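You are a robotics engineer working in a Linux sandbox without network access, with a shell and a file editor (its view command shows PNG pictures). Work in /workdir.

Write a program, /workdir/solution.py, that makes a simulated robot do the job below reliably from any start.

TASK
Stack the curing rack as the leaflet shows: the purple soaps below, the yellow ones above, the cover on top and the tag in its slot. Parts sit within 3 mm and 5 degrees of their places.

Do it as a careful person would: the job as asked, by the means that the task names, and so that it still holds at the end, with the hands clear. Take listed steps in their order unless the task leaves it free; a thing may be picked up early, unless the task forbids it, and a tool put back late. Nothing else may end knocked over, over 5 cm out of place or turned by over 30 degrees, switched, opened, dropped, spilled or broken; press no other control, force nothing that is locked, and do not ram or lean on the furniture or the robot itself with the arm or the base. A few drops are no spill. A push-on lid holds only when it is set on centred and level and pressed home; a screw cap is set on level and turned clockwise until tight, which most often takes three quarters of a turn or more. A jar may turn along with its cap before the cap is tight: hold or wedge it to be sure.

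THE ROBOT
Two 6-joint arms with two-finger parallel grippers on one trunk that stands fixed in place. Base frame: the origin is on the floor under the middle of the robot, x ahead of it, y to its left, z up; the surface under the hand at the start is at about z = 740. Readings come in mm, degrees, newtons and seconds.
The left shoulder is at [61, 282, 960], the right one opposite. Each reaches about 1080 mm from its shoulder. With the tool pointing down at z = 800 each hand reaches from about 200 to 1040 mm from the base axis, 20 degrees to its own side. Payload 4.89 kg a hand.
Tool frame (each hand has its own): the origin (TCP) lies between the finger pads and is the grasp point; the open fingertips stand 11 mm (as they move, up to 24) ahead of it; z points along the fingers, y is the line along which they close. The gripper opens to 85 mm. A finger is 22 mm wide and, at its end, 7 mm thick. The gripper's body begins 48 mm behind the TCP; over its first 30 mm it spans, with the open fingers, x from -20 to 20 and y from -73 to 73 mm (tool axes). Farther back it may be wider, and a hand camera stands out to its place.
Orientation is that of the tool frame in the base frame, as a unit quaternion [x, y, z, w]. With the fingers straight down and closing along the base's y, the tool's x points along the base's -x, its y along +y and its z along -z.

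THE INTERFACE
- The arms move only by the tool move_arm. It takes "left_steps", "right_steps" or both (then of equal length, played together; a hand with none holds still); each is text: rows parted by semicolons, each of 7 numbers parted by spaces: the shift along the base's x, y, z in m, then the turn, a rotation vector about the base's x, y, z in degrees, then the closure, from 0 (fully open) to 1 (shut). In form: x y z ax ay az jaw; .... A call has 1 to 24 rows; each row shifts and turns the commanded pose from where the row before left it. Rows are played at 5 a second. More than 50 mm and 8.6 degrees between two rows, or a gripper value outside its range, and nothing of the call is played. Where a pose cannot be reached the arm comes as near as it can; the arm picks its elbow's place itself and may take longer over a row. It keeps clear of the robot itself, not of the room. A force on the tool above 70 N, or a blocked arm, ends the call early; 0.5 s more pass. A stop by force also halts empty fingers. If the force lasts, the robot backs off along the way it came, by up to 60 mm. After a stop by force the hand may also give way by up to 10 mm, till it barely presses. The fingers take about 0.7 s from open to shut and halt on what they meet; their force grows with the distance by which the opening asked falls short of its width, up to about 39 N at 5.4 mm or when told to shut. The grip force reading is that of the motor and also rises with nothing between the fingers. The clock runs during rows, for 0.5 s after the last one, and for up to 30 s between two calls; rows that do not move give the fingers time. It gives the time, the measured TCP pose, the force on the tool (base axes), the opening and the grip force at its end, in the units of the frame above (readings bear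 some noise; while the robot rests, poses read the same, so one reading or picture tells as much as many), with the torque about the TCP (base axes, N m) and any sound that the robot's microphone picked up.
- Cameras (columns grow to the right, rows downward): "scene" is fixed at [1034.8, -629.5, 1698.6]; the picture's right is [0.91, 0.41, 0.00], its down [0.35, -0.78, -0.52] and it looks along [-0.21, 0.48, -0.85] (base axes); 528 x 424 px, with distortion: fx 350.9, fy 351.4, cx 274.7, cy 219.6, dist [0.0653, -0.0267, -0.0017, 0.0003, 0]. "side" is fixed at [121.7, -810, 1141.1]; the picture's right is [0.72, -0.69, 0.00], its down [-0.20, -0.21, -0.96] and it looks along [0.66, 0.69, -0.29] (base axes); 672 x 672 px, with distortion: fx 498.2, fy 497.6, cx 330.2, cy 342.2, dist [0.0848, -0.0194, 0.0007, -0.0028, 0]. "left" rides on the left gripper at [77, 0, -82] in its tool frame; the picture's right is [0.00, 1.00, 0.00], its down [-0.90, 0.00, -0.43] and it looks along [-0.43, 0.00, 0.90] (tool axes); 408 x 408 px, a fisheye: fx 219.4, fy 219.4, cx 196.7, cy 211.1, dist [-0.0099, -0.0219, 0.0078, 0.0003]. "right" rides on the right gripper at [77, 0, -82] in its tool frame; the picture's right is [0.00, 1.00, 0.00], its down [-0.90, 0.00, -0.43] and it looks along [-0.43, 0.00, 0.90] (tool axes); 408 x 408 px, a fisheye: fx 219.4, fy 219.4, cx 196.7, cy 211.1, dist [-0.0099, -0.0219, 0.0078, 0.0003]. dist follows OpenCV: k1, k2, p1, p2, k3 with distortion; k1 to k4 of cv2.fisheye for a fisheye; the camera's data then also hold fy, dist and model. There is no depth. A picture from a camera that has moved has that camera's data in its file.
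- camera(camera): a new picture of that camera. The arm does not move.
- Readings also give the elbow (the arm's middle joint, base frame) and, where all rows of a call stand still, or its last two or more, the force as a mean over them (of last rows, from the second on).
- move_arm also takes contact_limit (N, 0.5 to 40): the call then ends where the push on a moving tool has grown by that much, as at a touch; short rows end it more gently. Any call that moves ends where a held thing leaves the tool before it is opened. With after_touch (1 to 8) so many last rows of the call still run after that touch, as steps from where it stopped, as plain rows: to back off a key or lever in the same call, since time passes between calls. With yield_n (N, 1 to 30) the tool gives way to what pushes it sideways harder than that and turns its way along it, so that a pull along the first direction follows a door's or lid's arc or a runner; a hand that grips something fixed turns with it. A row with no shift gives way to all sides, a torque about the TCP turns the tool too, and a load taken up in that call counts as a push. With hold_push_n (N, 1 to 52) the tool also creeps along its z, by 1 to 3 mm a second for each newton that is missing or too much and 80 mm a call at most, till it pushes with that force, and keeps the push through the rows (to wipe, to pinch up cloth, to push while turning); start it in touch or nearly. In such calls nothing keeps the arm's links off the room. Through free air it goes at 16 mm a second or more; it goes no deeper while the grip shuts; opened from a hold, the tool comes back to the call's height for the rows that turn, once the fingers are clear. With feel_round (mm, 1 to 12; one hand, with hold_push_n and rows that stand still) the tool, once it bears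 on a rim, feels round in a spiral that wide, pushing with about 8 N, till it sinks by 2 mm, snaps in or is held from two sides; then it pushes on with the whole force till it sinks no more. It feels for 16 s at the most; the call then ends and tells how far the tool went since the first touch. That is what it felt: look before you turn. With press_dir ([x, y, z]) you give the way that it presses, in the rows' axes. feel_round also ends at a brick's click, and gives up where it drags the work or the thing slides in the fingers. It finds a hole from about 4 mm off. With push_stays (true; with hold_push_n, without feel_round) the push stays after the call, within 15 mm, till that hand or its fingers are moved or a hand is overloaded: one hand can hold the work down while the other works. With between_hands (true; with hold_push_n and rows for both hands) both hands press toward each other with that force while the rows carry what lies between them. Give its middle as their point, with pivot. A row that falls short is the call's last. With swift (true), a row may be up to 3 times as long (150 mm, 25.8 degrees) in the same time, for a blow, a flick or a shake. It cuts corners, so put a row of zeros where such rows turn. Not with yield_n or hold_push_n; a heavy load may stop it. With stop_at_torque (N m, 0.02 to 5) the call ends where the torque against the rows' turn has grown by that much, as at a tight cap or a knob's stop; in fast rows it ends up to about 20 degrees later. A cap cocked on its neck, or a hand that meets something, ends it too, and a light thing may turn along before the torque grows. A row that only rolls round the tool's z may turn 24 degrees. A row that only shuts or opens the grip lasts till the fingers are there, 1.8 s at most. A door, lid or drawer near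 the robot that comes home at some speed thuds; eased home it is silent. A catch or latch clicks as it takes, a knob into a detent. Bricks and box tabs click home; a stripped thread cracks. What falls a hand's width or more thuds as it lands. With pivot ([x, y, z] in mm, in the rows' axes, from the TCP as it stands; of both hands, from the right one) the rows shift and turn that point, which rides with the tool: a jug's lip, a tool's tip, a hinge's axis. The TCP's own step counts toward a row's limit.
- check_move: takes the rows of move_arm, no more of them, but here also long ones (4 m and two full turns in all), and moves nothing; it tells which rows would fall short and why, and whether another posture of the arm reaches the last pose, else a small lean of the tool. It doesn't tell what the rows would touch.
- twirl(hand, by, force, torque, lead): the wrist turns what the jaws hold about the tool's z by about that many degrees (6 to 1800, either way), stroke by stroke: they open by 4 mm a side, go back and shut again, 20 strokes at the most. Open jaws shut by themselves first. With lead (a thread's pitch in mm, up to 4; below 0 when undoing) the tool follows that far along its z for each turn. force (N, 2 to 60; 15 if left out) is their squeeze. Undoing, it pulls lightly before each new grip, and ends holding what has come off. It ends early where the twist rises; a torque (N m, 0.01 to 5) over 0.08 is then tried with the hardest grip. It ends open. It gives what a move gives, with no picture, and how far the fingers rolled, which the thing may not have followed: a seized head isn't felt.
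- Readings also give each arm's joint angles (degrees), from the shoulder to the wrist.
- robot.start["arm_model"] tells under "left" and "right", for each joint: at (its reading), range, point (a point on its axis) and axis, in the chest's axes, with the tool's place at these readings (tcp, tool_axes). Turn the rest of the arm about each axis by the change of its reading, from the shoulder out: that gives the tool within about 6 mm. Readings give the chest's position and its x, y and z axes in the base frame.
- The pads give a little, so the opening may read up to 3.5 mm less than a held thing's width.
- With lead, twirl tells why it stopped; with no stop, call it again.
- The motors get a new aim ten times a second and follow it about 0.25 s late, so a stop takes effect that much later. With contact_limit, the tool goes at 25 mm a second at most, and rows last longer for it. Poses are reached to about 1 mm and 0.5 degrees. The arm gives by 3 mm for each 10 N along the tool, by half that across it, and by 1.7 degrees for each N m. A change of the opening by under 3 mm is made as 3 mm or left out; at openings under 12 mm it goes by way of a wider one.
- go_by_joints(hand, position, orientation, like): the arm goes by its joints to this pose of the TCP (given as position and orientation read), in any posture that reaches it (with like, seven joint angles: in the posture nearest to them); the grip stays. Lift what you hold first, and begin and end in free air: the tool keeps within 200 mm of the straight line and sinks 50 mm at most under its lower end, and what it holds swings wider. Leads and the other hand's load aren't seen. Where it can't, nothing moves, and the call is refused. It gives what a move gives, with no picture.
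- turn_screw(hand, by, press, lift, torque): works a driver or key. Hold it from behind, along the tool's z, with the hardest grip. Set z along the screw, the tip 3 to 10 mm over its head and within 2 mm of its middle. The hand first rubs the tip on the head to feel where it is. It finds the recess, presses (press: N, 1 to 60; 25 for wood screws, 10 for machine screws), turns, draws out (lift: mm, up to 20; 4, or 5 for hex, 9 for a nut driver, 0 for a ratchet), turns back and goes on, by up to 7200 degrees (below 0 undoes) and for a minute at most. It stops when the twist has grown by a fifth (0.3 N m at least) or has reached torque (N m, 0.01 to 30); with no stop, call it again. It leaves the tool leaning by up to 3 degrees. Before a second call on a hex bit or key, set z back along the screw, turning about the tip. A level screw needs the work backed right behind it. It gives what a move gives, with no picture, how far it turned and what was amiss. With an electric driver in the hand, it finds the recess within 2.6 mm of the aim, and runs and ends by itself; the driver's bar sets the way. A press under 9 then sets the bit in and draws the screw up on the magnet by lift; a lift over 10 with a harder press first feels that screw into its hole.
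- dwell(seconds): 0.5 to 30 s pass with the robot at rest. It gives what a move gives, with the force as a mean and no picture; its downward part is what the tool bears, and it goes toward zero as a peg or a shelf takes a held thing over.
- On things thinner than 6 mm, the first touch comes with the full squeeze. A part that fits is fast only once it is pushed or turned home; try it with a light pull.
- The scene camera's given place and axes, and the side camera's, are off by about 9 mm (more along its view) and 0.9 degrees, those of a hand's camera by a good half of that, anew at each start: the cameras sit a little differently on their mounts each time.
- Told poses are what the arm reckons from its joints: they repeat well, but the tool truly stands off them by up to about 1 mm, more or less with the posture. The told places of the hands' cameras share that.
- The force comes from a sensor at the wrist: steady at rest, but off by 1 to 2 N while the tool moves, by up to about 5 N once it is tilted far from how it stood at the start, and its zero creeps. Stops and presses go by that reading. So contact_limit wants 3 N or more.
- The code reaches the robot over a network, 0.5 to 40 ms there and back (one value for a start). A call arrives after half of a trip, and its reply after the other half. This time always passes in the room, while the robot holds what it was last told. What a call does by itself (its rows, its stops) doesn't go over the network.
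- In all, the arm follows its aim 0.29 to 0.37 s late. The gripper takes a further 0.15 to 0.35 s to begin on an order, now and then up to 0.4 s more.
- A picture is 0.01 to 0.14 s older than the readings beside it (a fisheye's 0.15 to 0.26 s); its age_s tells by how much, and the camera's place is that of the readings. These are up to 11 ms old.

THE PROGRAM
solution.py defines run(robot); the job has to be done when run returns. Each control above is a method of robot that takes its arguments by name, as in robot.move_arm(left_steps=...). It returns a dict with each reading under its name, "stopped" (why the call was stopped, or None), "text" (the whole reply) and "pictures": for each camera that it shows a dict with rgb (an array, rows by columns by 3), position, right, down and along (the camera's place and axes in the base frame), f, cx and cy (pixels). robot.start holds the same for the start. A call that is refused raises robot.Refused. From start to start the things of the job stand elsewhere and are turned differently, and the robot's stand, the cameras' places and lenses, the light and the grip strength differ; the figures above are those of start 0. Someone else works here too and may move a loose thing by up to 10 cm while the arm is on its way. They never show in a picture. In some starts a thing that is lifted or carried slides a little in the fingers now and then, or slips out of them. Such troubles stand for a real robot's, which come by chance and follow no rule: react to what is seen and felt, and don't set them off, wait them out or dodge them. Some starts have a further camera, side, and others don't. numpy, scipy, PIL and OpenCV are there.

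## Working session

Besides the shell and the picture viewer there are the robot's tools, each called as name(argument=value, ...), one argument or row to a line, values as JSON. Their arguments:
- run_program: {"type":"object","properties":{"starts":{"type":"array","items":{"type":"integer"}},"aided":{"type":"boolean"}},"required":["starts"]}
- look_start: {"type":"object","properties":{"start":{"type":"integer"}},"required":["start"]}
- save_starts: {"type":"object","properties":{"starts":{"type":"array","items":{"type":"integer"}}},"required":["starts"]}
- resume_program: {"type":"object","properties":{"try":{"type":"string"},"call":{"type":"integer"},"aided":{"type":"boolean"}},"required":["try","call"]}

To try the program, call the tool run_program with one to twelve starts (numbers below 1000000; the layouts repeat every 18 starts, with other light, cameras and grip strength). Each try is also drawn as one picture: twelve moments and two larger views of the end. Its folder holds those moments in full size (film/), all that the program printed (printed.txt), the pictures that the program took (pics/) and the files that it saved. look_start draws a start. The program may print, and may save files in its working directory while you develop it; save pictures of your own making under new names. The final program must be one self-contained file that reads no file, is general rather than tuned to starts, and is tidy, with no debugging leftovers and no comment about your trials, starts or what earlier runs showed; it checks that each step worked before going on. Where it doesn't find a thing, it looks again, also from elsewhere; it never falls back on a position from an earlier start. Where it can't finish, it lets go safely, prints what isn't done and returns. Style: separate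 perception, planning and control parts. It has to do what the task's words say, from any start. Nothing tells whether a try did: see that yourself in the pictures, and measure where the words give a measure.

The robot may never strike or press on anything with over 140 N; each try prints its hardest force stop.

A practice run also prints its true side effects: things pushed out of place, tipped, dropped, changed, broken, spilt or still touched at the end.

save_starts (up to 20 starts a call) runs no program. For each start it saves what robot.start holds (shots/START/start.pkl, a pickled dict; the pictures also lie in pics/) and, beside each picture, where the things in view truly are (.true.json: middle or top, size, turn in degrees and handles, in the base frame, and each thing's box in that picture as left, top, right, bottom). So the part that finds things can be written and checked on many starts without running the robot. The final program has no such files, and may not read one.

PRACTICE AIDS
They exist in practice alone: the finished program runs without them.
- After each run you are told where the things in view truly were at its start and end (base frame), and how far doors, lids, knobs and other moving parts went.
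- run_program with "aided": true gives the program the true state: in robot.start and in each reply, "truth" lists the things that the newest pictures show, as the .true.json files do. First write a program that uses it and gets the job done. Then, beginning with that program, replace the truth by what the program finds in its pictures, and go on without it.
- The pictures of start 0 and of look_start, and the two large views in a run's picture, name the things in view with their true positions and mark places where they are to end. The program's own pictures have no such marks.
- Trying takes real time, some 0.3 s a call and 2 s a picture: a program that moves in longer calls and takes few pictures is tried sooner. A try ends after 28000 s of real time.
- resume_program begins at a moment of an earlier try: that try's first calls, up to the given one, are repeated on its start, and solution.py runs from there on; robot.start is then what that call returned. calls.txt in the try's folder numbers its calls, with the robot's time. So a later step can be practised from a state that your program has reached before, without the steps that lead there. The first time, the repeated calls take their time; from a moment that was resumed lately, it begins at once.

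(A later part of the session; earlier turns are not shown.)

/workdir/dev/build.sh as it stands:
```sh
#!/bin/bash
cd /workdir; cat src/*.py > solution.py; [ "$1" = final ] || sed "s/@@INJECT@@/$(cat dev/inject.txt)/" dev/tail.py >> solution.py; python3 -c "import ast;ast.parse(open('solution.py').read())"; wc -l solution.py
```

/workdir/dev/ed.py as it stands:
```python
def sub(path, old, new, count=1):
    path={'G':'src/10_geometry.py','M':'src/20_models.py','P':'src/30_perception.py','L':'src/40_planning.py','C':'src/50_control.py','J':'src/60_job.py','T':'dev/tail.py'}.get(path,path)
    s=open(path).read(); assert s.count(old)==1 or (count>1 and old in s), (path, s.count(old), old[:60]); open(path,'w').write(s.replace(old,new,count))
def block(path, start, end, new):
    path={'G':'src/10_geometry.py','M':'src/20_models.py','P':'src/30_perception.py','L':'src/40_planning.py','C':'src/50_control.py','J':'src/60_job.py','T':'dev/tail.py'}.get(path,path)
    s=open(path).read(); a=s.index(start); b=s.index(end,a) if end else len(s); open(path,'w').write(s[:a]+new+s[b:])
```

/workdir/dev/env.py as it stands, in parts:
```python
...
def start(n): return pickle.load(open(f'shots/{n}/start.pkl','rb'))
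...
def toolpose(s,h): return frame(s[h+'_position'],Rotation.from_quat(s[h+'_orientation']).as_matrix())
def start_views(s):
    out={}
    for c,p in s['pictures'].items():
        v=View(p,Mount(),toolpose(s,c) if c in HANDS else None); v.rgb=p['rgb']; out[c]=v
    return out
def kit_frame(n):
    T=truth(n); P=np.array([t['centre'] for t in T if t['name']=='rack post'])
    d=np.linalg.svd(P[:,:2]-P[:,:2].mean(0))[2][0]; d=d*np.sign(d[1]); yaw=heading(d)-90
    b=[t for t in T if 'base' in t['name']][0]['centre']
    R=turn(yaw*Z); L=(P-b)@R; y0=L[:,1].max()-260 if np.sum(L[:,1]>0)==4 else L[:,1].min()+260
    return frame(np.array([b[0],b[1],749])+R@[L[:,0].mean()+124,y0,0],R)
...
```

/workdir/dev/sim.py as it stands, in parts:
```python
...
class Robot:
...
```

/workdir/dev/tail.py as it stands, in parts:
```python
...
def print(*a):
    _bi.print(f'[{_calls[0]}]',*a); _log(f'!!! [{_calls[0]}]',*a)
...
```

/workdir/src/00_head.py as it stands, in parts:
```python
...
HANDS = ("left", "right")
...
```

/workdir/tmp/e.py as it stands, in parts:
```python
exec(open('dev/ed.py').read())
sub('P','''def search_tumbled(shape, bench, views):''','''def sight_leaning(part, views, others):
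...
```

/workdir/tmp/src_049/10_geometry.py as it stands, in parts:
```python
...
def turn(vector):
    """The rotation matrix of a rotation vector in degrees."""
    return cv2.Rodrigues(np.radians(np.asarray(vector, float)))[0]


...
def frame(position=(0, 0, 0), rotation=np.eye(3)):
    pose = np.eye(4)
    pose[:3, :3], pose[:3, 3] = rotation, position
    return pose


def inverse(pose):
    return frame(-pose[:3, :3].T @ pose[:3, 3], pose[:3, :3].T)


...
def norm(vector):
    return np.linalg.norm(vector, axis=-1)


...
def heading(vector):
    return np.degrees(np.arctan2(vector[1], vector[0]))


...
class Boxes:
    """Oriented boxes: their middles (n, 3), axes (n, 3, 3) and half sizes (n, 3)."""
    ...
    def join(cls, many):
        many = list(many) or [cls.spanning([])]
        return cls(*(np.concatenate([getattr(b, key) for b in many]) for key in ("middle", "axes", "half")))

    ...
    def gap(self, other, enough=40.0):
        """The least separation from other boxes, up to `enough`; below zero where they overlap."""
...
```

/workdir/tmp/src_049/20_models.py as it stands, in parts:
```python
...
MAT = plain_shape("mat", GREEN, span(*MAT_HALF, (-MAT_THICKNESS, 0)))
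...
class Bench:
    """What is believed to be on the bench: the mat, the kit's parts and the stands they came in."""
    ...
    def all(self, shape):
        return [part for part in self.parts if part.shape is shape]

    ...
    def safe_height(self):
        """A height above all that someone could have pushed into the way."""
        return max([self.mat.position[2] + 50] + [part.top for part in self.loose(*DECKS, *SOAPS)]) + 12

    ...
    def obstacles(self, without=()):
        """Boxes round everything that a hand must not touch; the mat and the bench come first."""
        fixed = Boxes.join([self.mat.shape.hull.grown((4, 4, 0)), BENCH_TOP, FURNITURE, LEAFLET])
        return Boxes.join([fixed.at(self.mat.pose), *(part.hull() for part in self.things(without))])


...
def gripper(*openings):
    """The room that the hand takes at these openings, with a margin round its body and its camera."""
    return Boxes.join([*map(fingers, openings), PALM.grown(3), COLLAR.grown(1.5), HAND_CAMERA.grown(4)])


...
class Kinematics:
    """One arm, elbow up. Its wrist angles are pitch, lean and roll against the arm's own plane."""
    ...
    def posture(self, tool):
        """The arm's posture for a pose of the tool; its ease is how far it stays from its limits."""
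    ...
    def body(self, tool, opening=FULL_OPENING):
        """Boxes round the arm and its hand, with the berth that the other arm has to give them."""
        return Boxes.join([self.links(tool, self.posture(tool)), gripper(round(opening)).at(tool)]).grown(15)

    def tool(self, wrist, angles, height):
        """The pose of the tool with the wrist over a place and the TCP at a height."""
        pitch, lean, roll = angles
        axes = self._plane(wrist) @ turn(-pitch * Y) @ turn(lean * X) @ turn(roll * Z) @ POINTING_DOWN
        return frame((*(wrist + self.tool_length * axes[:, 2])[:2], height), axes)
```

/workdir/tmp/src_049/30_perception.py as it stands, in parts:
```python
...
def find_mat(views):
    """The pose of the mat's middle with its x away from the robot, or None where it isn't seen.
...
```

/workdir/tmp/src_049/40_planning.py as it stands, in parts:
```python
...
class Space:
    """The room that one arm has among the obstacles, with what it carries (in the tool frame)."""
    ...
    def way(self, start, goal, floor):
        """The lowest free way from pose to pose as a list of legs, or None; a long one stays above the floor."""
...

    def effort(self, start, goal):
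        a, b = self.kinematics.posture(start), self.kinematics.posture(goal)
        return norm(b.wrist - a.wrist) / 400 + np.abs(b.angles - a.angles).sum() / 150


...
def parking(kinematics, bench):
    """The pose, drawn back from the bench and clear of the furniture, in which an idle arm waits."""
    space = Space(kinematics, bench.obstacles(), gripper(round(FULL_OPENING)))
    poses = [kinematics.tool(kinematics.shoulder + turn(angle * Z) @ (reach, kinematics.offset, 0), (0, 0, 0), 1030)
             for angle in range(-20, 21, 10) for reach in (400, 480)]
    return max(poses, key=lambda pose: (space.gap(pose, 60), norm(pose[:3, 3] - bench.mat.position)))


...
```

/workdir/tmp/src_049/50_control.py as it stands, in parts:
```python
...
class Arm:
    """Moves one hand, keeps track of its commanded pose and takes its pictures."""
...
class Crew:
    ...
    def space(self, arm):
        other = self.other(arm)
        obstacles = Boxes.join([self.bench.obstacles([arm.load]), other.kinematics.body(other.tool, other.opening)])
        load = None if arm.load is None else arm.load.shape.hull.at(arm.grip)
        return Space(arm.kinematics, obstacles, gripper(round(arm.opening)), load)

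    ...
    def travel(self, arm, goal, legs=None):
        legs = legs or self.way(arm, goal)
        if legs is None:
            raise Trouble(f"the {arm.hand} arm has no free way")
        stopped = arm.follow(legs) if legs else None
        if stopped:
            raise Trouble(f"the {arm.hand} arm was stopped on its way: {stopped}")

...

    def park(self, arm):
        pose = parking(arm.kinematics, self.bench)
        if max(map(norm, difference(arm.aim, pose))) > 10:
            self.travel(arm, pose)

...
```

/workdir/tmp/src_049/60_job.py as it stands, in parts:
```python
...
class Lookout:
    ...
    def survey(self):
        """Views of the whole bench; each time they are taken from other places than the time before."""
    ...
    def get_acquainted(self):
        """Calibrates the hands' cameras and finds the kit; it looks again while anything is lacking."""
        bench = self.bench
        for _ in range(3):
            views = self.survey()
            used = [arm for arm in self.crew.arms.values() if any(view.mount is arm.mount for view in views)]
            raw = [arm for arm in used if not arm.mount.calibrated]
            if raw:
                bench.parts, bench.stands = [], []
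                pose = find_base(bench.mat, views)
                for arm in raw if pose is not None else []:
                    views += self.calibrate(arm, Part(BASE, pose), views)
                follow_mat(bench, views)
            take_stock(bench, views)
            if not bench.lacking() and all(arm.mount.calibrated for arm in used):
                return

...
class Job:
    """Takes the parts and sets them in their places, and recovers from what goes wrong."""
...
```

```bash
cd /workdir && cat > dev/t70.py <<'E'
exec(open('dev/env.py').read())
for n in map(int,sys.argv[1:]):
    s=start(n); V=start_views(s); mat=find_mat(list(V.values())); K=kit_frame(n)
    print(n,'mat',mat[:3,3],heading(mat[:3,0]),'kit',K[:3,3],heading(K[:3,0]), 'mat in kit',(inverse(K)@mat)[:3,3])
    b=Bench(mat); chest=frame(s['chest position'],np.array(s['chest axes']).T)
    k={h:Kinematics(s['arm_model'][h],chest) for h in HANDS}
    for h in HANDS:
        t=toolpose(s,h); sp=Space(k[h],b.obstacles(),gripper(85)); p=k[h].posture(t)
        print('  ',h,t[:3,3],'ease %.1f gap %.1f'%(p.ease,sp.gap(t,60)),p.angles,'park',parking(k[h],b)[:3,3],'way',sp.way(t,parking(k[h],b),b.safe_height()) is not None)
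E
python3 dev/t70.py 308 2 110 128 146; sed -n 165,180p src/20_models.py
```

```text
308 mat [590. 478. 749.] 44.0 kit [588.25 473.92 749.  ] 44.789667377574375 mat in kit [4.12 1.67 0.  ]
   left [ 207.6  913.4 1056.7] ease 45.4 gap -53.0 [ -0.    -0.   -88.28] park [ 390.    157.51 1030.  ] way False
   right [ 468.    74.  1050.6] ease 37.7 gap 60.0 [ -0.07  -0.09 -38.38] park [ 556.86 -457.94 1030.  ] way True
2 mat [590. 472. 749.] 45.0 kit [588.25 473.92 749.  ] 44.789667377574375 mat in kit [-0.11 -2.59  0.  ]
   left [ 437.1  476.9 1031.6] ease 25.3 gap 60.0 [ -0.    -0.   -29.13] park [ 390.03  157.44 1030.  ] way True
   right [ 465.5   90.7 1004.4] ease 39.4 gap 60.0 [  0.07   0.09 -39.66] park [ 556.82 -458.22 1030.  ] way True
110 mat [590. 472. 749.] 45.0 kit [588.25 473.92 749.  ] 44.789667377574375 mat in kit [-0.11 -2.59  0.  ]
   left [ 554.4  582.  1054.9] ease 45.9 gap 60.0 [ -0.    -0.   -32.93] park [ 390.01  157.44 1030.  ] way True
   right [ 474.1    8.  1103.3] ease 38.7 gap 60.0 [ -0.    -0.   -32.96] park [ 556.7  -458.47 1030.  ] way True
128 mat [590. 466. 749.] 44.0 kit [588.25 473.92 749.  ] 44.789667377574375 mat in kit [-4.34 -6.85  0.  ]
   left [ 205.6  788.6 1075.6] ease 32.7 gap 25.4 [ -0.11  -0.12 -88.36] park [ 389.87  156.6  1030.  ] way True
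   right [ 381.1   73.  1104.9] ease 39.2 gap 60.0 [  0.08  -0.08 -43.83] park [ 556.79 -458.71 1030.  ] way True
146 mat [590. 478. 749.] 44.0 kit [588.25 473.92 749.  ] 44.789667377574375 mat in kit [4.12 1.67 0.  ]
   left [ 205.1  789.8 1064.9] ease 31.4 gap 33.8 [ -0.    -0.   -88.36] park [ 390.02  156.93 1030.  ] way True
   right [559.   36.8 998.4] ease 37.0 gap 60.0 [ -0.    -0.   -31.03] park [ 557.05 -458.06 1030.  ] way True
KIT = {BASE: 1, TRAY: 1, COVER: 1, PURPLE_SOAP: 4, YELLOW_SOAP: 4, POST: 8, TAG: 1}


# The furniture, against the mat: the bench, the shelves at its left end, the board above its back,
# and the room in which the leaflet stands.
BENCH_TOP = Boxes.spanning([span((-212, 700), 625, (-60, -MAT_THICKNESS))])
FURNITURE = Boxes.spanning([span((-600, 800), (640, 1000), (-750, 1500)), span((290, 800), 900, (570, 700))])
LEAFLET = Boxes.spanning([span((0, 200), 290, (0, 300))]).at(frame((215, 0, -MAT_THICKNESS), turn(22 * Y)))

Seat = namedtuple("Seat", "name shape deck place depth")


def level(name, deck_shape, foot, soap, lid):
    """The steps that fill one deck: four soaps, four posts and the deck that goes onto them."""
    top = foot + DECK_THICKNESS
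    return [[Seat(f"{soap.name} {n + 1}", soap, deck_shape, (0, y, foot + BAY_DEPTH + soap.size[2] / 2), BAY_DEPTH)
```

save_starts(
  starts=[1010,1028,1046,1064,1082,1100,1118,1136,1154,1172,1190,1208,1226,1244,1262,1280,1298,1316,1334,1352],
)

```text
shots/1010: start.pkl, pics/000_scene.true.json, pics/000_right.true.json, pics/000_left.true.json, pics/000_side.true.json
shots/1028: start.pkl, pics/000_scene.true.json, pics/000_right.true.json, pics/000_left.true.json, pics/000_side.true.json
shots/1046: start.pkl, pics/000_scene.true.json, pics/000_right.true.json, pics/000_left.true.json, pics/000_side.true.json
shots/1064: start.pkl, pics/000_scene.true.json, pics/000_right.true.json, pics/000_left.true.json, pics/000_side.true.json
shots/1082: start.pkl, pics/000_scene.true.json, pics/000_right.true.json, pics/000_left.true.json, pics/000_side.true.json
shots/1100: start.pkl, pics/000_scene.true.json, pics/000_right.true.json, pics/000_left.true.json, pics/000_side.true.json
shots/1118: start.pkl, pics/000_scene.true.json, pics/000_right.true.json, pics/000_left.true.json, pics/000_side.true.json
shots/1136: start.pkl, pics/000_scene.true.json, pics/000_right.true.json, pics/000_left.true.json, pics/000_side.true.json
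shots/1154: start.pkl, pics/000_scene.true.json, pics/000_right.true.json, pics/000_left.true.json, pics/000_side.true.json
shots/1172: start.pkl, pics/000_scene.true.json, pics/000_right.true.json, pics/000_left.true.json, pics/000_side.true.json
shots/1190: start.pkl, pics/000_scene.true.json, pics/000_right.true.json, pics/000_left.true.json, pics/000_side.true.json
shots/1208: start.pkl, pics/000_scene.true.json, pics/000_right.true.json, pics/000_left.true.json, pics/000_side.true.json
shots/1226: start.pkl, pics/000_scene.true.json, pics/000_right.true.json, pics/000_left.true.json, pics/000_side.true.json
shots/1244: start.pkl, pics/000_scene.true.json, pics/000_right.true.json, pics/000_left.true.json, pics/000_side.true.json
shots/1262: start.pkl, pics/000_scene.true.json, pics/000_right.true.json, pics/000_left.true.json, pics/000_side.true.json
shots/1280: start.pkl, pics/000_scene.true.json, pics/000_right.true.json, pics/000_left.true.json, pics/000_side.true.json
shots/1298: start.pkl, pics/000_scene.true.json, pics/000_right.true.json, pics/000_left.true.json, pics/000_side.true.json
shots/1316: start.pkl, pics/000_scene.true.json, pics/000_right.true.json, pics/000_left.true.json, pics/000_side.true.json
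shots/1334: start.pkl, pics/000_scene.true.json, pics/000_right.true.json, pics/000_left.true.json, pics/000_side.true.json
shots/1352: start.pkl, pics/000_scene.true.json, pics/000_right.true.json, pics/000_left.true.json, pics/000_side.true.json
```

save_starts(
  starts=[2016,2017,2019,2020,2021,2022,2023,2024,2025,2026,2027,2028,2029,2030,2031,2032,2033,2034,2035,2037],
)

```text
shots/2016: start.pkl, pics/000_scene.true.json, pics/000_right.true.json, pics/000_left.true.json, pics/000_side.true.json
shots/2017: start.pkl, pics/000_scene.true.json, pics/000_right.true.json, pics/000_left.true.json, pics/000_side.true.json
shots/2019: start.pkl, pics/000_scene.true.json, pics/000_right.true.json, pics/000_left.true.json, pics/000_side.true.json
shots/2020: start.pkl, pics/000_scene.true.json, pics/000_right.true.json, pics/000_left.true.json, pics/000_side.true.json
shots/2021: start.pkl, pics/000_scene.true.json, pics/000_right.true.json, pics/000_left.true.json, pics/000_side.true.json
shots/2022: start.pkl, pics/000_scene.true.json, pics/000_right.true.json, pics/000_left.true.json, pics/000_side.true.json
shots/2023: start.pkl, pics/000_scene.true.json, pics/000_right.true.json, pics/000_left.true.json, pics/000_side.true.json
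shots/2024: start.pkl, pics/000_scene.true.json, pics/000_right.true.json, pics/000_left.true.json, pics/000_side.true.json
shots/2025: start.pkl, pics/000_scene.true.json, pics/000_right.true.json, pics/000_left.true.json, pics/000_side.true.json
shots/2026: start.pkl, pics/000_scene.true.json, pics/000_right.true.json, pics/000_left.true.json, pics/000_side.true.json
shots/2027: start.pkl, pics/000_scene.true.json, pics/000_right.true.json, pics/000_left.true.json, pics/000_side.true.json
shots/2028: start.pkl, pics/000_scene.true.json, pics/000_right.true.json, pics/000_left.true.json, pics/000_side.true.json
shots/2029: start.pkl, pics/000_scene.true.json, pics/000_right.true.json, pics/000_left.true.json, pics/000_side.true.json
shots/2030: start.pkl, pics/000_scene.true.json, pics/000_right.true.json, pics/000_left.true.json, pics/000_side.true.json
shots/2031: start.pkl, pics/000_scene.true.json, pics/000_right.true.json, pics/000_left.true.json, pics/000_side.true.json
shots/2032: start.pkl, pics/000_scene.true.json, pics/000_right.true.json, pics/000_left.true.json, pics/000_side.true.json
shots/2033: start.pkl, pics/000_scene.true.json, pics/000_right.true.json, pics/000_left.true.json, pics/000_side.true.json
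shots/2034: start.pkl, pics/000_scene.true.json, pics/000_right.true.json, pics/000_left.true.json, pics/000_side.true.json
shots/2035: start.pkl, pics/000_scene.true.json, pics/000_right.true.json, pics/000_left.true.json, pics/000_side.true.json
shots/2037: start.pkl, pics/000_scene.true.json, pics/000_right.true.json, pics/000_left.true.json, pics/000_side.true.json
```

save_starts(
  starts=[2038,2039,2040,2041,2042,2043,2044,2045,2046,2047,2048,2049,2050,2051,2052,2053,2055,2056,2057,2058],
)

```text
shots/2038: start.pkl, pics/000_scene.true.json, pics/000_right.true.json, pics/000_left.true.json, pics/000_side.true.json
shots/2039: start.pkl, pics/000_scene.true.json, pics/000_right.true.json, pics/000_left.true.json, pics/000_side.true.json
shots/2040: start.pkl, pics/000_scene.true.json, pics/000_right.true.json, pics/000_left.true.json, pics/000_side.true.json
shots/2041: start.pkl, pics/000_scene.true.json, pics/000_right.true.json, pics/000_left.true.json, pics/000_side.true.json
shots/2042: start.pkl, pics/000_scene.true.json, pics/000_right.true.json, pics/000_left.true.json, pics/000_side.true.json
shots/2043: start.pkl, pics/000_scene.true.json, pics/000_right.true.json, pics/000_left.true.json, pics/000_side.true.json
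shots/2044: start.pkl, pics/000_scene.true.json, pics/000_right.true.json, pics/000_left.true.json, pics/000_side.true.json
shots/2045: start.pkl, pics/000_scene.true.json, pics/000_right.true.json, pics/000_left.true.json, pics/000_side.true.json
shots/2046: start.pkl, pics/000_scene.true.json, pics/000_right.true.json, pics/000_left.true.json, pics/000_side.true.json
shots/2047: start.pkl, pics/000_scene.true.json, pics/000_right.true.json, pics/000_left.true.json, pics/000_side.true.json
shots/2048: start.pkl, pics/000_scene.true.json, pics/000_right.true.json, pics/000_left.true.json, pics/000_side.true.json
shots/2049: start.pkl, pics/000_scene.true.json, pics/000_right.true.json, pics/000_left.true.json, pics/000_side.true.json
shots/2050: start.pkl, pics/000_scene.true.json, pics/000_right.true.json, pics/000_left.true.json, pics/000_side.true.json
shots/2051: start.pkl, pics/000_scene.true.json, pics/000_right.true.json, pics/000_left.true.json, pics/000_side.true.json
shots/2052: start.pkl, pics/000_scene.true.json, pics/000_right.true.json, pics/000_left.true.json, pics/000_side.true.json
shots/2053: start.pkl, pics/000_scene.true.json, pics/000_right.true.json, pics/000_left.true.json, pics/000_side.true.json
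shots/2055: start.pkl, pics/000_scene.true.json, pics/000_right.true.json, pics/000_left.true.json, pics/000_side.true.json
shots/2056: start.pkl, pics/000_scene.true.json, pics/000_right.true.json, pics/000_left.true.json, pics/000_side.true.json
shots/2057: start.pkl, pics/000_scene.true.json, pics/000_right.true.json, pics/000_left.true.json, pics/000_side.true.json
shots/2058: start.pkl, pics/000_scene.true.json, pics/000_right.true.json, pics/000_left.true.json, pics/000_side.true.json
```

```bash
cd /workdir && cat dev/sim.py dev/fake.py
```

```text
# kinematic dry run of the whole Job, without pictures
exec(open('dev/env.py').read())
class Robot:
    Refused=RuntimeError
    def __init__(s,n): s.start=dict(start(n%18)); s.r=dict(s.start); s.r['stopped']=None; s.calls=0; s.width=None
    def move_arm(s,**k):
        s.calls+=1
        for h in HANDS:
            if h+'_steps' in k:
                T=toolpose(s.r,h)
                for row in k[h+'_steps'].split(';'):
                    v=np.array(row.split(),float); T=moved(T,v[:3]*1000,v[3:6])
                s.r[h+'_position']=T[:3,3]; s.r[h+'_orientation']=Rotation.from_matrix(T[:3,:3]).as_quat()
                s.r[h+'_grip_width']=s.width if v[6]==1 else 85.3-85.6*v[6]
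        return dict(s.r)
Arm.view=lambda s: 1
for f in ('check_part','check_rack','check_surroundings','check_load','check_seated'): setattr(Lookout,f,lambda *a,**k: None)
def follow_rack(*a): pass
def review_seats(*a): return []
def take_stock(*a): pass
def _acq(s):
    s.survey()
    for a in s.crew.arms.values():
        a.mount.calibrated=any(s.crew.nearer(apply(s.bench.mat.pose,(0,y,0))) is a for y in (400,-400))
        if a.mount.calibrated:
            s.crew.park(s.crew.other(a)); base=s.bench.base; n=0
            for twist in (-120,-75,-30,15,60,105):
                n+=bool(s.crew.look(a,base.position+turn(twist*Z)@(-70 if twist%2 else -20,0,230),base.position,twists=(twist,twist-20,twist+20)))
            if n<3: OUT.append(f'CAL{a.hand[0]}{n}')
Lookout.get_acquainted=_acq
_g=Job.grasp
def _grasp(s,arm,part,hold,shove): arm.robot.width=hold.grasp.width; shove is None or OUT.append(f"shove{norm(shove):.0f}"); _g(s,arm,part,hold,shove)
Job.grasp=_grasp
def _lo(s,arm,pose,depth,offsets,leeway): arm.slide(arm.holding_at(pose)); return True
Job.lower=_lo
Job.gauge=lambda *a: None
_sd=Job.release
def _rel(s,arm,pose,opening): arm.slide(arm.holding_at(pose)); _sd(s,arm,pose,opening)
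Job.release=_rel
tilt=lambda T: round(np.degrees(np.arccos(min(1,-T[2,2]))))
OUT=[]; VERBOSE=[False]; MOVES=[0]; LAST=[None]
_nm=Planner.next_move
def _next(s,seats):
    m=_nm(s,seats); LAST[0]=m
    if s.barred: OUT.append(f'b{len(s.barred)}')
    if m:
        MOVES[0]+=1
        if VERBOSE[0] or m.part.shape is not seats[0].shape: OUT.append(f"{m.part.shape.name[:3]}{'' if m.seat else '>'} {m.pick.hand[0]}{m.pick.grasp.width:.0f} {tilt(m.pick.tool)}/{tilt(m.place.tool)}")
    return m
Planner.next_move=_next
import builtins,traceback
def print(*a,**k):
    if a and str(a[0]).startswith('Trouble'):
        e=sys.exc_info()[1]; m=LAST[0]
        OUT.append('!'+str(a[0])[9:]+'@'+'/'.join(f.name for f in traceback.extract_tb(e.__traceback__)[1:-1])+(f' {m.part.shape.name[:3]} {m.pick.hand[0]}{m.pick.grasp.width:.0f} {tilt(m.pick.tool)}/{tilt(m.place.tool)}' if m else ''))
    else: builtins.print(*a,**k)
def dry(b,n,verbose=False):
    OUT.clear(); VERBOSE[0]=verbose; MOVES[0]=0; t=time.time(); r=Robot(n); job=Job({h:Arm(r,h) for h in HANDS},b); job.work()
    try:
        for a in job.arms.values(): job.crew.park(a)
    except Trouble: OUT.append('!park')
    print('FAIL' if b.waiting() else 'ok',MOVES[0],f'{time.time()-t:.0f}s',' | '.join(OUT),flush=True); return job
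def first(run): return load_bench(sorted(glob.glob(f'runs/{run}/p[0-9]*.pkl'))[0]),int(run.split('start')[1])
def explain():
    _w=Space.way
    def way(self,start,goal,floor):
        r=_w(self,start,goal,floor)
        if r is None:
            k=self.kinematics
            for n,T in (('start',start),('goal',goal)):
                for rise in (0,30,90,200):
                    U=self.raised(T,T[2,3]+rise); gs=[Space(k,self.obstacles[i:i+1],self.hand,self.load).gap(U,20) for i in range(len(self.obstacles.half))]
                    print(' ',n,rise,U[:3,3].round(),U[:3,2],k.posture(U).angles.round(),round(k.posture(U).ease),round(min(gs),1),np.argmin(gs),'/',len(gs),self.obstacles.middle[np.argmin(gs)].round())
            print(OUT[-3:]); traceback.print_stack(limit=5); sys.exit()
        return r
    Space.way=way
if __name__=='__main__':
    if '-x' in sys.argv: explain()
    for run in [a for a in sys.argv[1:] if a[0]!='-']:
        print(run,end=' '); dry(*first(run),'-v' in sys.argv)
exec(open('dev/env.py').read())
class Fake:
    """kinematic stand-in: follows rows exactly"""
    def __init__(s,n):
        s.start=start(n); s.r={k:v for k,v in s.start.items()}; s.T={h:toolpose(s.start,h) for h in HANDS}; s.calls=0; s.rows=0
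    def move_arm(s,**k):
        s.calls+=1
        for h in HANDS:
            for row in (k.get(h+'_steps') or '').split(';'):
                if not row: continue
                v=np.array(row.split(),float); assert norm(v[:3])<=.05 and norm(v[3:6])<=8.6,v; s.rows+=1
                s.T[h]=moved(s.T[h],v[:3]*1000,v[3:6]); s.r[h+'_grip_width']=85.3-85.3*v[6]
            s.r[h+'_position']=s.T[h][:3,3]; s.r[h+'_orientation']=Rotation.from_matrix(s.T[h][:3,:3]).as_quat()
        return dict(s.r)
    def camera(s,camera):
        T=s.T[camera]; print('  pic',camera,T[:3,3].round(),T[:3,2],s.rows); return s.start
if __name__=='__main__':
    for n in map(int,sys.argv[1:]):
        t=time.time(); f=Fake(n); run(f); print(n,f.calls,f.rows,time.time()-t)
```

View /workdir/shots/308/pics/000_side.png

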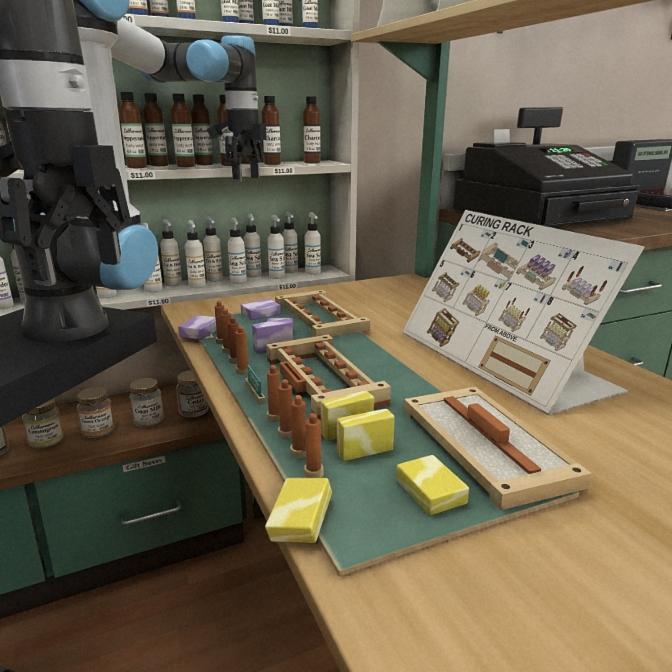

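```bash
cd /workdir && cat > dev/t70.py <<'E'
exec(open('dev/env.py').read())
for n in map(int,sys.argv[1:]):
    s=start(n); V=start_views(s); mat=find_mat(list(V.values())); K=kit_frame(n%18)
    if mat is None: print(n,'NO MAT',list(V)); continue
    line=f'{n} L{n%18} c{len(V)} mat {(inverse(K)@mat)[:2,3].round()} {heading(mat[:3,0])-heading(K[:3,0]):.0f}'
    b=Bench(mat); chest=frame(s['chest position'],np.array(s['chest axes']).T)
    k={h:Kinematics(s['arm_model'][h],chest) for h in HANDS}
    for h,o in (HANDS,HANDS[::-1]):
        t=toolpose(s,h); sp=Space(k[h],b.obstacles(),gripper(85)); p=k[h].posture(t)
        sp2=Space(k[h],Boxes.join([b.obstacles(),k[o].body(toolpose(s,o))]),gripper(85))
        line+=f' | {t[:3,3].round()} e{p.ease:.0f} g{sp.gap(t,60):.0f}/{sp2.gap(t,60):.0f} '+('' if sp2.way(t,parking(k[h],b),b.safe_height()) is not None else 'NOWAY')
    print(line.replace('. ',' ').replace('.]',']').replace('  ',' '),flush=True)
E
(python3 dev/t70.py $(ls shots | awk '$1>=1000 && $1<2026') > tmp/o1.txt 2>&1 &) ; python3 dev/t70.py $(ls shots | awk '$1>=2026') > tmp/o2.txt 2>&1; sleep 15; cat tmp/o1.txt tmp/o2.txt
```

```text
1010 L2 c4 mat [ -0 -11] -1 | [ 415 489 1013] e21 g60/60 NOWAY | [ 381  76 1097] e40 g60/60 
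1028 L2 c4 mat [-0 -3] 0 | [ 445 471 1021] e25 g60/60 | [ 473  33 1014] e43 g60/60 
1046 L2 c4 mat [4 2] 0 | [ 338 508 1097] e26 g60/60 | [ 474  26 1014] e43 g60/60 
1064 L2 c4 mat [ -0 -11] 0 | [ 205 783 1029] e26 g21/21 | [ 560  2 1079] e34 g60/60 
1082 L2 c4 mat [-4 2] 0 | [ 427 480 1048] e27 g60/60 | [ 560  16 1006] e38 g60/60 
1100 L2 c4 mat [-0 -3] 1 | [ 208 912 1042] e43 g-61/-61 NOWAY | [ 560  28 1058] e34 g60/60 
1118 L2 c4 mat [ 4 -7] -1 | [ 451 481 1010] e24 g60/60 | [ 560  8 1088] e33 g60/60 
1136 L2 c4 mat [8 6] 0 | [ 350 895 1030] e47 g21/21 | [ 556  72 1041] e32 g60/60 
1154 L2 c4 mat [ 8 -3] 0 | [ 205 789 1044] e29 g26/26 NOWAY | [ 468  77 1035] e39 g60/60 
1172 L2 c4 mat [ 4 -7] -1 | [ 205 787 1085] e34 g27/27 | [ 559  34 1017] e36 g60/60 
1190 L2 c4 mat [-0 -3] 0 | [ 474 544 1030] e31 g60/60 NOWAY | [ 467  84 1074] e36 g60/60 
1208 L2 c4 mat [4 2] 1 | [ 350 898 1014] e47 g15/15 | [ 561  2 1063] e35 g60/60 
1226 L2 c4 mat [ -0 -11] -1 | [ 205 782 1036] e27 g26/26 | [ 556  69 1056] e31 g60/60 
1244 L2 c4 mat [-0 14] 0 | [ 424 438 1094] e32 g60/60 NOWAY | [ 468  76 1082] e36 g60/60 
1262 L2 c4 mat [4 2] -1 | [ 515 566 1081] e43 g60/60 | [ 557  67 1030] e33 g60/60 
1280 L2 c4 mat [-0 6] -1 | [ 382 521 1051] e23 g60/60 | [ 474  7 1098] e39 g60/60 
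1298 L2 c4 mat [4 2] 0 | [ 546 580 1080] e47 g60/60 | [ 472  42 1088] e37 g60/60 
1316 L2 c4 mat [-0 6] 0 | [ 383 521 1081] e28 g60/60 NOWAY | [ 470  62 1077] e37 g60/60 
1334 L2 c4 mat [ 8 -3] 0 | [ 455 509 1023] e27 g60/60 NOWAY | [ 466  85 1071] e36 g60/60 
1352 L2 c4 mat [ 8 -11] -1 | [ 524 544 1092] e45 g60/60 | [ 559  47 1052] e33 g60/60 
2016 L0 c4 mat [-2 4] 1 | [ 600 209 1089] e41 g60/60 | [ 559 -368 1036] e41 g60/60 
2017 L1 c4 mat [0 3] 0 | [ 648 276 1055] e41 g60/60 | [ 609 -362 1061] e46 g60/60 
2019 L3 c4 mat [ 6 -3] 1 | [ 545 130 1027] e46 g60/60 | [ 612 -394 1089] e43 g60/60 
2020 L4 c4 mat [4 1] 0 | [ 518 212 1109] e46 g60/60 | [ 607 -258 1033] e46 g60/60 
2021 L5 c4 mat [ 6 -9] 0 | [ 534 171 1090] e45 g60/60 | [ 517 -220 1098] e47 g60/60 
2022 L6 c4 mat [-1 -4] -0 | [ 538 158 1099] e43 g60/60 | [ 692 -315 1060] e37 g60/60 
2023 L7 c4 mat [-2 5] 1 | [ 681 281 1036] e39 g60/60 | [ 517 -216 1053] e43 g60/60 
2024 L8 c4 mat [ 2 -5] 0 | [ 603 212 1012] e46 g60/60 | [ 639 -271 1014] e44 g60/60 
2025 L9 c4 mat [ 5 -10] 0 | [ 698 284 1008] e39 g60/60 | [ 568 -242 1076] e46 g60/60 
2026 L10 c4 mat [ 8 -1] 1 | [ 585 300 1022] e45 g60/60 | [ 668 -319 1069] e39 g60/60 
2027 L11 c4 mat [ 6 -1] 1 | [ 651 359 1094] e39 g60/60 | [ 536 -164 1077] e45 g60/60 
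2028 L12 c4 mat [3 0] 2 | [ 689 310 1043] e38 g60/60 | [ 682 -341 1035] e40 g60/60 
2029 L13 c4 mat [-3 1] 2 | [ 606 276 1097] e42 g60/60 | [ 612 -249 1014] e46 g60/60 
2030 L14 c4 mat [-2 8] 1 | [ 711 335 1016] e38 g60/60 | [ 569 -288 1090] e46 g60/60 
2031 L15 c4 mat [ 8 -1] 0 | [ 686 352 1005] e42 g60/60 | [ 596 -162 1047] e43 g60/60 
2032 L16 c4 mat [ 4 -1] 0 | [ 650 399 1070] e42 g60/60 | [ 538 -157 1094] e44 g60/60 
2033 L17 c4 mat [10 -9] 0 | [ 544 137 1040] e46 g60/60 | [ 574 -262 1079] e45 g60/60 
2034 L0 c4 mat [-2 4] -0 | [ 546 126 1090] e42 g60/60 | [ 656 -383 1076] e40 g60/60 
2035 L1 c4 mat [ 0 -3] 0 | [ 520 209 1096] e47 g60/60 | [ 518 -316 1051] e38 g60/60 
2037 L3 c4 mat [ 6 -3] 1 | [ 297 509 1003] e10 g-25/-25 NOWAY | [ 636 -304 1023] e45 g60/60 
2038 L4 c4 mat [10 1] -1 | [ 621 300 1070] e43 g60/60 | [ 626 -346 1054] e44 g60/60 
2039 L5 c4 mat [ 6 -3] 0 | [ 544 135 1020] e47 g60/60 | [ 498 -256 1097] e44 g60/60 
2040 L6 c4 mat [ 5 -4] -0 | [ 526 194 1080] e47 g60/60 | [ 631 -352 1006] e47 g60/60 
2041 L7 c4 mat [-2 -7] 1 | [ 521 206 1094] e47 g60/60 | [ 568 -174 1102] e42 g60/60 
2042 L8 c4 mat [8 1] 1 | [ 533 174 1055] e47 g60/60 | [ 606 -317 1047] e46 g60/60 
2043 L9 c4 mat [ -1 -16] -1 | [ 632 234 1082] e39 g60/60 | [ 501 -252 1072] e41 g60/60 
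2044 L10 c4 mat [ 2 -1] 0 | [ 532 300 1003] e35 g60/60 | [ 684 -251 1024] e39 g60/60 
2045 L11 c4 mat [ 0 -1] -1 | [ 686 395 1031] e40 g60/60 | [ 542 -144 1107] e42 g60/60 
2046 L12 c4 mat [9 6] -0 | [ 529 184 1097] e45 g60/60 | [ 689 -267 1032] e38 g60/60 
2047 L13 c4 mat [ 3 -5] 1 | [ 506 242 1097] e46 g60/60 | [ 526 -194 1105] e45 g60/60 
2048 L14 c4 mat [ -2 -10] 0 | [ 503 246 1052] e39 g60/60 | [ 545 -234 1099] e46 g60/60 
2049 L15 c4 mat [ 2 -1] 0 | [ 567 237 1033] e46 g60/60 | [ 577 -242 1072] e45 g60/60 
2050 L16 c4 mat [10 11] 1 | [ 525 305 1076] e43 g60/60 | [ 618 -218 1026] e44 g60/60 
2051 L17 c4 mat [4 3] 0 | [ 568 212 1043] e47 g60/60 | [ 631 -268 1096] e40 g60/60 
2052 L0 c4 mat [-2 4] 1 | [ 542 144 1089] e43 g60/60 | [ 566 -238 1044] e47 g60/60 
2053 L1 c4 mat [0 3] 0 | [ 561 242 1073] e46 g60/60 | [ 635 -414 1063] e43 g60/60 
2055 L3 c4 mat [ 6 -3] 1 | [ 542 143 1046] e46 g60/60 | [ 701 -322 1012] e39 g60/60 
2056 L4 c4 mat [-2 -5] -1 | [ 658 232 1047] e39 g60/60 | [ 582 -238 1060] e45 g60/60 
2057 L5 c4 mat [ 0 -3] -1 | [ 568 220 1014] e45 g60/60 | [ 503 -246 1089] e44 g60/60 
2058 L6 c4 mat [ -1 -10] -0 | [ 551 271 1080] e47 g60/60 | [ 604 -270 1005] e47 g60/60 
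```

```bash
cd /workdir && python3 - <<'E'
exec(open('dev/ed.py').read())
sub('L','''    def effort(self, start, goal):
''','''    def way_out(self, start, room=25.0):
        """The shortest level leg from a tight place into the clear that comes no nearer to anything, if need be."""
        wrist, angles, ease, _ = self.kinematics.posture(start)
        least, ease = self.gap(start, room) - 0.5, min(ease, 6.0) - 3
        for distance, way in itertools.product(range(0, 260, 20), range(0, 360, 30)):
            end = self.kinematics.tool(wrist + distance * turn(way * Z) @ X, angles, start[2, 3])
            leg = self.leg(start, end) if distance else []
            if self.gap(end, room) >= room and all(
                    self.kinematics.posture(pose).ease > ease and self.gap(pose, room) >= least for pose in leg):
                return leg
        return []

    def effort(self, start, goal):
''')
sub('C','''    def park(self, arm):
''','''    def make_room(self):
        """Backs the hands away from the furniture and from each other, where they stand close."""
        for arm in self.arms.values():
            leg = self.space(arm).way_out(arm.aim)
            if leg:
                self.travel(arm, leg[-1], [leg])

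    def park(self, arm):
''')
sub('J','''        bench = self.bench
        for _ in range(3):
''','''        bench = self.bench
        self.crew.make_room()
        for _ in range(3):
''')
E
cat > dev/t71.py <<'E'
# opening moves (make room, first survey, calibration looks) on saved starts
exec(open('dev/sim.py').read().split("if __name__")[0])
for n in map(int,sys.argv[1:]):
    s=start(n); V=start_views(s); K=kit_frame(n%18)
    m3=find_mat([v for c,v in V.items() if c!='side']); mat=find_mat(list(V.values()))
    line=f'{n} L{n%18} noside '+('NONE' if m3 is None else f'{norm((inverse(K)@m3)[:2,3]):.0f}/{heading(m3[:3,0])-heading(K[:3,0]):.0f}')
    r=Robot(n); r.start=dict(s); r.r=dict(s); r.r['stopped']=None
    job=Job({h:Arm(r,h) for h in HANDS},Bench(mat)); before={h:a.aim for h,a in job.arms.items()}
    try:
        job.crew.make_room()
        for h,a in job.arms.items():
            d=(a.aim-before[h])[:3,3]
            if norm(d)>0.1: line+=f' out {h} {(d@mat[:3,:3]).round()}'
        line+=f' views {len(job.lookout.survey())}'
    except Trouble as t: line+=f' TROUBLE {t}'
    builtins.print(line,flush=True)
E
(python3 dev/t71.py 308 $(ls shots | awk '$1>=1000 && $1<2026') > tmp/o1.txt 2>&1 &) ; python3 dev/t71.py $(ls shots | awk '$1>=2026') > tmp/o2.txt 2>&1; sleep 25; cat tmp/o1.txt tmp/o2.txt | paste - - 
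```

```text
308 L2 noside 11/-1 out left [-83. -86.   0.] views 12	1010 L2 noside 6/0 views 11
1028 L2 noside 8/-1 views 11	1046 L2 noside 4/0 views 11
1064 L2 noside 3/0 out left [ 14. -14.   0.] views 11	1082 L2 noside 6/1 views 10
1100 L2 noside 3/0 out left [ -33. -115.    0.] views 11	1118 L2 noside 11/-1 views 12
1136 L2 noside 10/0 out left [ 14. -14.   0.] views 12	1154 L2 noside 9/0 views 11
1172 L2 noside 8/-1 views 12	1190 L2 noside 3/-1 views 11
1208 L2 noside 9/0 out left [-14. -14.   0.] views 11	1226 L2 noside 11/-1 views 11
1244 L2 noside 14/0 views 11	1262 L2 noside 4/-1 views 12
1280 L2 noside 6/-1 views 11	1298 L2 noside 6/0 views 11
1316 L2 noside 14/0 views 10	1334 L2 noside 4/-1 views 11
1352 L2 noside 14/-1 views 12	2016 L0 noside 4/1 views 12
2017 L1 noside 7/0 views 12	2019 L3 noside 7/1 views 12
2020 L4 noside 4/0 views 12	2021 L5 noside 11/0 views 12
2022 L6 noside 5/-0 views 12	2023 L7 noside 5/1 views 12
2024 L8 noside 2/0 views 12	2025 L9 noside 17/-1 views 12
2026 L10 noside 8/1 views 12	2027 L11 noside 1/0 views 12
2028 L12 noside 11/1 views 12	2029 L13 noside 4/2 views 12
2030 L14 noside 9/1 views 12	2031 L15 noside 8/0 views 12
2032 L16 noside 10/0 views 12	2033 L17 noside 16/0 views 12
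2034 L0 noside 6/-0 views 12	2035 L1 noside 3/0 views 12
2037 L3 noside 11/1 out left [-31. -51.   0.] views 12	2038 L4 noside 10/-1 views 12
2039 L5 noside 11/0 views 12	2040 L6 noside 6/-0 views 12
2041 L7 noside 13/0 views 12	2042 L8 noside 8/1 views 12
2043 L9 noside 16/-1 views 12	2044 L10 noside 2/0 views 12
2045 L11 noside 1/0 views 12	2046 L12 noside 3/-0 views 12
2047 L13 noside 6/-0 views 12	2048 L14 noside 4/0 views 12
2049 L15 noside 2/0 views 12	2050 L16 noside 20/1 views 12
2051 L17 noside 5/0 views 12	2052 L0 noside 4/1 views 12
2053 L1 noside 3/0 views 12	2055 L3 noside 7/1 views 12
2056 L4 noside 5/0 views 12	2057 L5 noside 9/-1 views 12
2058 L6 noside 4/-0 views 12	
```

save_starts(
  starts=[3000,3001,3002,3003,3004,3005,3006,3007,3008,3009,3010,3011,3012,3013,3014,3015,3016,3017,3018,3019],
)

```text
shots/3000: start.pkl, pics/000_scene.true.json, pics/000_right.true.json, pics/000_left.true.json, pics/000_side.true.json
shots/3001: start.pkl, pics/000_scene.true.json, pics/000_right.true.json, pics/000_left.true.json, pics/000_side.true.json
shots/3002: start.pkl, pics/000_scene.true.json, pics/000_right.true.json, pics/000_left.true.json, pics/000_side.true.json
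shots/3003: start.pkl, pics/000_scene.true.json, pics/000_right.true.json, pics/000_left.true.json, pics/000_side.true.json
shots/3004: start.pkl, pics/000_scene.true.json, pics/000_right.true.json, pics/000_left.true.json, pics/000_side.true.json
shots/3005: start.pkl, pics/000_scene.true.json, pics/000_right.true.json, pics/000_left.true.json, pics/000_side.true.json
shots/3006: start.pkl, pics/000_scene.true.json, pics/000_right.true.json, pics/000_left.true.json, pics/000_side.true.json
shots/3007: start.pkl, pics/000_scene.true.json, pics/000_right.true.json, pics/000_left.true.json, pics/000_side.true.json
shots/3008: start.pkl, pics/000_scene.true.json, pics/000_right.true.json, pics/000_left.true.json, pics/000_side.true.json
shots/3009: start.pkl, pics/000_scene.true.json, pics/000_right.true.json, pics/000_left.true.json, pics/000_side.true.json
shots/3010: start.pkl, pics/000_scene.true.json, pics/000_right.true.json, pics/000_left.true.json, pics/000_side.true.json
shots/3011: start.pkl, pics/000_scene.true.json, pics/000_right.true.json, pics/000_left.true.json, pics/000_side.true.json
shots/3012: start.pkl, pics/000_scene.true.json, pics/000_right.true.json, pics/000_left.true.json, pics/000_side.true.json
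shots/3013: start.pkl, pics/000_scene.true.json, pics/000_right.true.json, pics/000_left.true.json, pics/000_side.true.json
shots/3014: start.pkl, pics/000_scene.true.json, pics/000_right.true.json, pics/000_left.true.json, pics/000_side.true.json
shots/3015: start.pkl, pics/000_scene.true.json, pics/000_right.true.json, pics/000_left.true.json, pics/000_side.true.json
shots/3016: start.pkl, pics/000_scene.true.json, pics/000_right.true.json, pics/000_left.true.json, pics/000_side.true.json
shots/3017: start.pkl, pics/000_scene.true.json, pics/000_right.true.json, pics/000_left.true.json, pics/000_side.true.json
shots/3018: start.pkl, pics/000_scene.true.json, pics/000_right.true.json, pics/000_left.true.json, pics/000_side.true.json
shots/3019: start.pkl, pics/000_scene.true.json, pics/000_right.true.json, pics/000_left.true.json, pics/000_side.true.json
```

save_starts(
  starts=[3020,3021,3022,3023,3024,3025,3026,3027,3028,3029,3030,3031,3032,3033,3034,3035,3036,3037,3038,3039],
)

```text
shots/3020: start.pkl, pics/000_scene.true.json, pics/000_right.true.json, pics/000_left.true.json, pics/000_side.true.json
shots/3021: start.pkl, pics/000_scene.true.json, pics/000_right.true.json, pics/000_left.true.json, pics/000_side.true.json
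shots/3022: start.pkl, pics/000_scene.true.json, pics/000_right.true.json, pics/000_left.true.json, pics/000_side.true.json
shots/3023: start.pkl, pics/000_scene.true.json, pics/000_right.true.json, pics/000_left.true.json, pics/000_side.true.json
shots/3024: start.pkl, pics/000_scene.true.json, pics/000_right.true.json, pics/000_left.true.json, pics/000_side.true.json
shots/3025: start.pkl, pics/000_scene.true.json, pics/000_right.true.json, pics/000_left.true.json, pics/000_side.true.json
shots/3026: start.pkl, pics/000_scene.true.json, pics/000_right.true.json, pics/000_left.true.json, pics/000_side.true.json
shots/3027: start.pkl, pics/000_scene.true.json, pics/000_right.true.json, pics/000_left.true.json, pics/000_side.true.json
shots/3028: start.pkl, pics/000_scene.true.json, pics/000_right.true.json, pics/000_left.true.json, pics/000_side.true.json
shots/3029: start.pkl, pics/000_scene.true.json, pics/000_right.true.json, pics/000_left.true.json, pics/000_side.true.json
shots/3030: start.pkl, pics/000_scene.true.json, pics/000_right.true.json, pics/000_left.true.json, pics/000_side.true.json
shots/3031: start.pkl, pics/000_scene.true.json, pics/000_right.true.json, pics/000_left.true.json, pics/000_side.true.json
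shots/3032: start.pkl, pics/000_scene.true.json, pics/000_right.true.json, pics/000_left.true.json, pics/000_side.true.json
shots/3033: start.pkl, pics/000_scene.true.json, pics/000_right.true.json, pics/000_left.true.json, pics/000_side.true.json
shots/3034: start.pkl, pics/000_scene.true.json, pics/000_right.true.json, pics/000_left.true.json, pics/000_side.true.json
shots/3035: start.pkl, pics/000_scene.true.json, pics/000_right.true.json, pics/000_left.true.json, pics/000_side.true.json
shots/3036: start.pkl, pics/000_scene.true.json, pics/000_right.true.json, pics/000_left.true.json, pics/000_side.true.json
shots/3037: start.pkl, pics/000_scene.true.json, pics/000_right.true.json, pics/000_left.true.json, pics/000_side.true.json
shots/3038: start.pkl, pics/000_scene.true.json, pics/000_right.true.json, pics/000_left.true.json, pics/000_side.true.json
shots/3039: start.pkl, pics/000_scene.true.json, pics/000_right.true.json, pics/000_left.true.json, pics/000_side.true.json
```

save_starts(
  starts=[3045,3063,3081,3099,3117,3135,3153,3171,3189,3207,3044,3062,3080,3098,3116,3134,3152,3170,3188,3206],
)

```text
shots/3045: start.pkl, pics/000_scene.true.json, pics/000_right.true.json, pics/000_left.true.json, pics/000_side.true.json
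shots/3063: start.pkl, pics/000_scene.true.json, pics/000_right.true.json, pics/000_left.true.json, pics/000_side.true.json
shots/3081: start.pkl, pics/000_scene.true.json, pics/000_right.true.json, pics/000_left.true.json, pics/000_side.true.json
shots/3099: start.pkl, pics/000_scene.true.json, pics/000_right.true.json, pics/000_left.true.json, pics/000_side.true.json
shots/3117: start.pkl, pics/000_scene.true.json, pics/000_right.true.json, pics/000_left.true.json, pics/000_side.true.json
shots/3135: start.pkl, pics/000_scene.true.json, pics/000_right.true.json, pics/000_left.true.json, pics/000_side.true.json
shots/3153: start.pkl, pics/000_scene.true.json, pics/000_right.true.json, pics/000_left.true.json, pics/000_side.true.json
shots/3171: start.pkl, pics/000_scene.true.json, pics/000_right.true.json, pics/000_left.true.json, pics/000_side.true.json
shots/3189: start.pkl, pics/000_scene.true.json, pics/000_right.true.json, pics/000_left.true.json, pics/000_side.true.json
shots/3207: start.pkl, pics/000_scene.true.json, pics/000_right.true.json, pics/000_left.true.json, pics/000_side.true.json
shots/3044: start.pkl, pics/000_scene.true.json, pics/000_right.true.json, pics/000_left.true.json, pics/000_side.true.json
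shots/3062: start.pkl, pics/000_scene.true.json, pics/000_right.true.json, pics/000_left.true.json, pics/000_side.true.json
shots/3080: start.pkl, pics/000_scene.true.json, pics/000_right.true.json, pics/000_left.true.json, pics/000_side.true.json
shots/3098: start.pkl, pics/000_scene.true.json, pics/000_right.true.json, pics/000_left.true.json, pics/000_side.true.json
shots/3116: start.pkl, pics/000_scene.true.json, pics/000_right.true.json, pics/000_left.true.json, pics/000_side.true.json
shots/3134: start.pkl, pics/000_scene.true.json, pics/000_right.true.json, pics/000_left.true.json, pics/000_side.true.json
shots/3152: start.pkl, pics/000_scene.true.json, pics/000_right.true.json, pics/000_left.true.json, pics/000_side.true.json
shots/3170: start.pkl, pics/000_scene.true.json, pics/000_right.true.json, pics/000_left.true.json, pics/000_side.true.json
shots/3188: start.pkl, pics/000_scene.true.json, pics/000_right.true.json, pics/000_left.true.json, pics/000_side.true.json
shots/3206: start.pkl, pics/000_scene.true.json, pics/000_right.true.json, pics/000_left.true.json, pics/000_side.true.json
```

```bash
cd /workdir; A=($(ls shots | awk '$1>=3000')); (python3 dev/t71.py ${A[@]:0:30} > tmp/o1.txt 2>&1 &) ; python3 dev/t71.py ${A[@]:30} > tmp/o2.txt 2>&1; sleep 25; cat tmp/o1.txt tmp/o2.txt | wc -l; cat tmp/o1.txt tmp/o2.txt | grep -vE "noside [0-9]{1,2}/-?[0-2] views 1[12]$"; dev/build.sh; rm -rf tmp/src_050; cp -r src tmp/src_050
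```

```text
79
Traceback (most recent call last):
  File "/workdir/dev/t71.py", line 10, in <module>
    job.crew.make_room()
    ~~~~~~~~~~~~~~~~~~^^
  File "src/50_control.py", line 162, in make_room
    leg = self.space(arm).way_out(arm.aim)
          ~~~~~~~~~~^^^^^
  File "src/50_control.py", line 122, in space
    obstacles = Boxes.join([self.bench.obstacles([arm.load]), other.kinematics.body(other.tool, other.opening)])
                            ~~~~~~~~~~~~~~~~~~~~^^^^^^^^^^^^
  File "src/20_models.py", line 290, in obstacles
    return Boxes.join([fixed.at(self.mat.pose), *(part.hull() for part in self.things(without))])
                       ~~~~~~~~^^^^^^^^^^^^^^^
  File "src/10_geometry.py", line 96, in at
    return Boxes(apply(pose, self.middle), pose[:3, :3] @ self.axes, self.half)
                 ~~~~~^^^^^^^^^^^^^^^^^^^
  File "src/10_geometry.py", line 26, in apply
    return np.asarray(points, float) @ pose[:3, :3].T + pose[:3, 3]
                                       ~~~~^^^^^^^^
TypeError: 'NoneType' object is not subscriptable
3080 L2 noside 8/1 out left [ -5. -19.   0.] views 11
3134 L2 noside 3/0 views 10
3206 L2 noside 6/0 views 10
2521 solution.py
```

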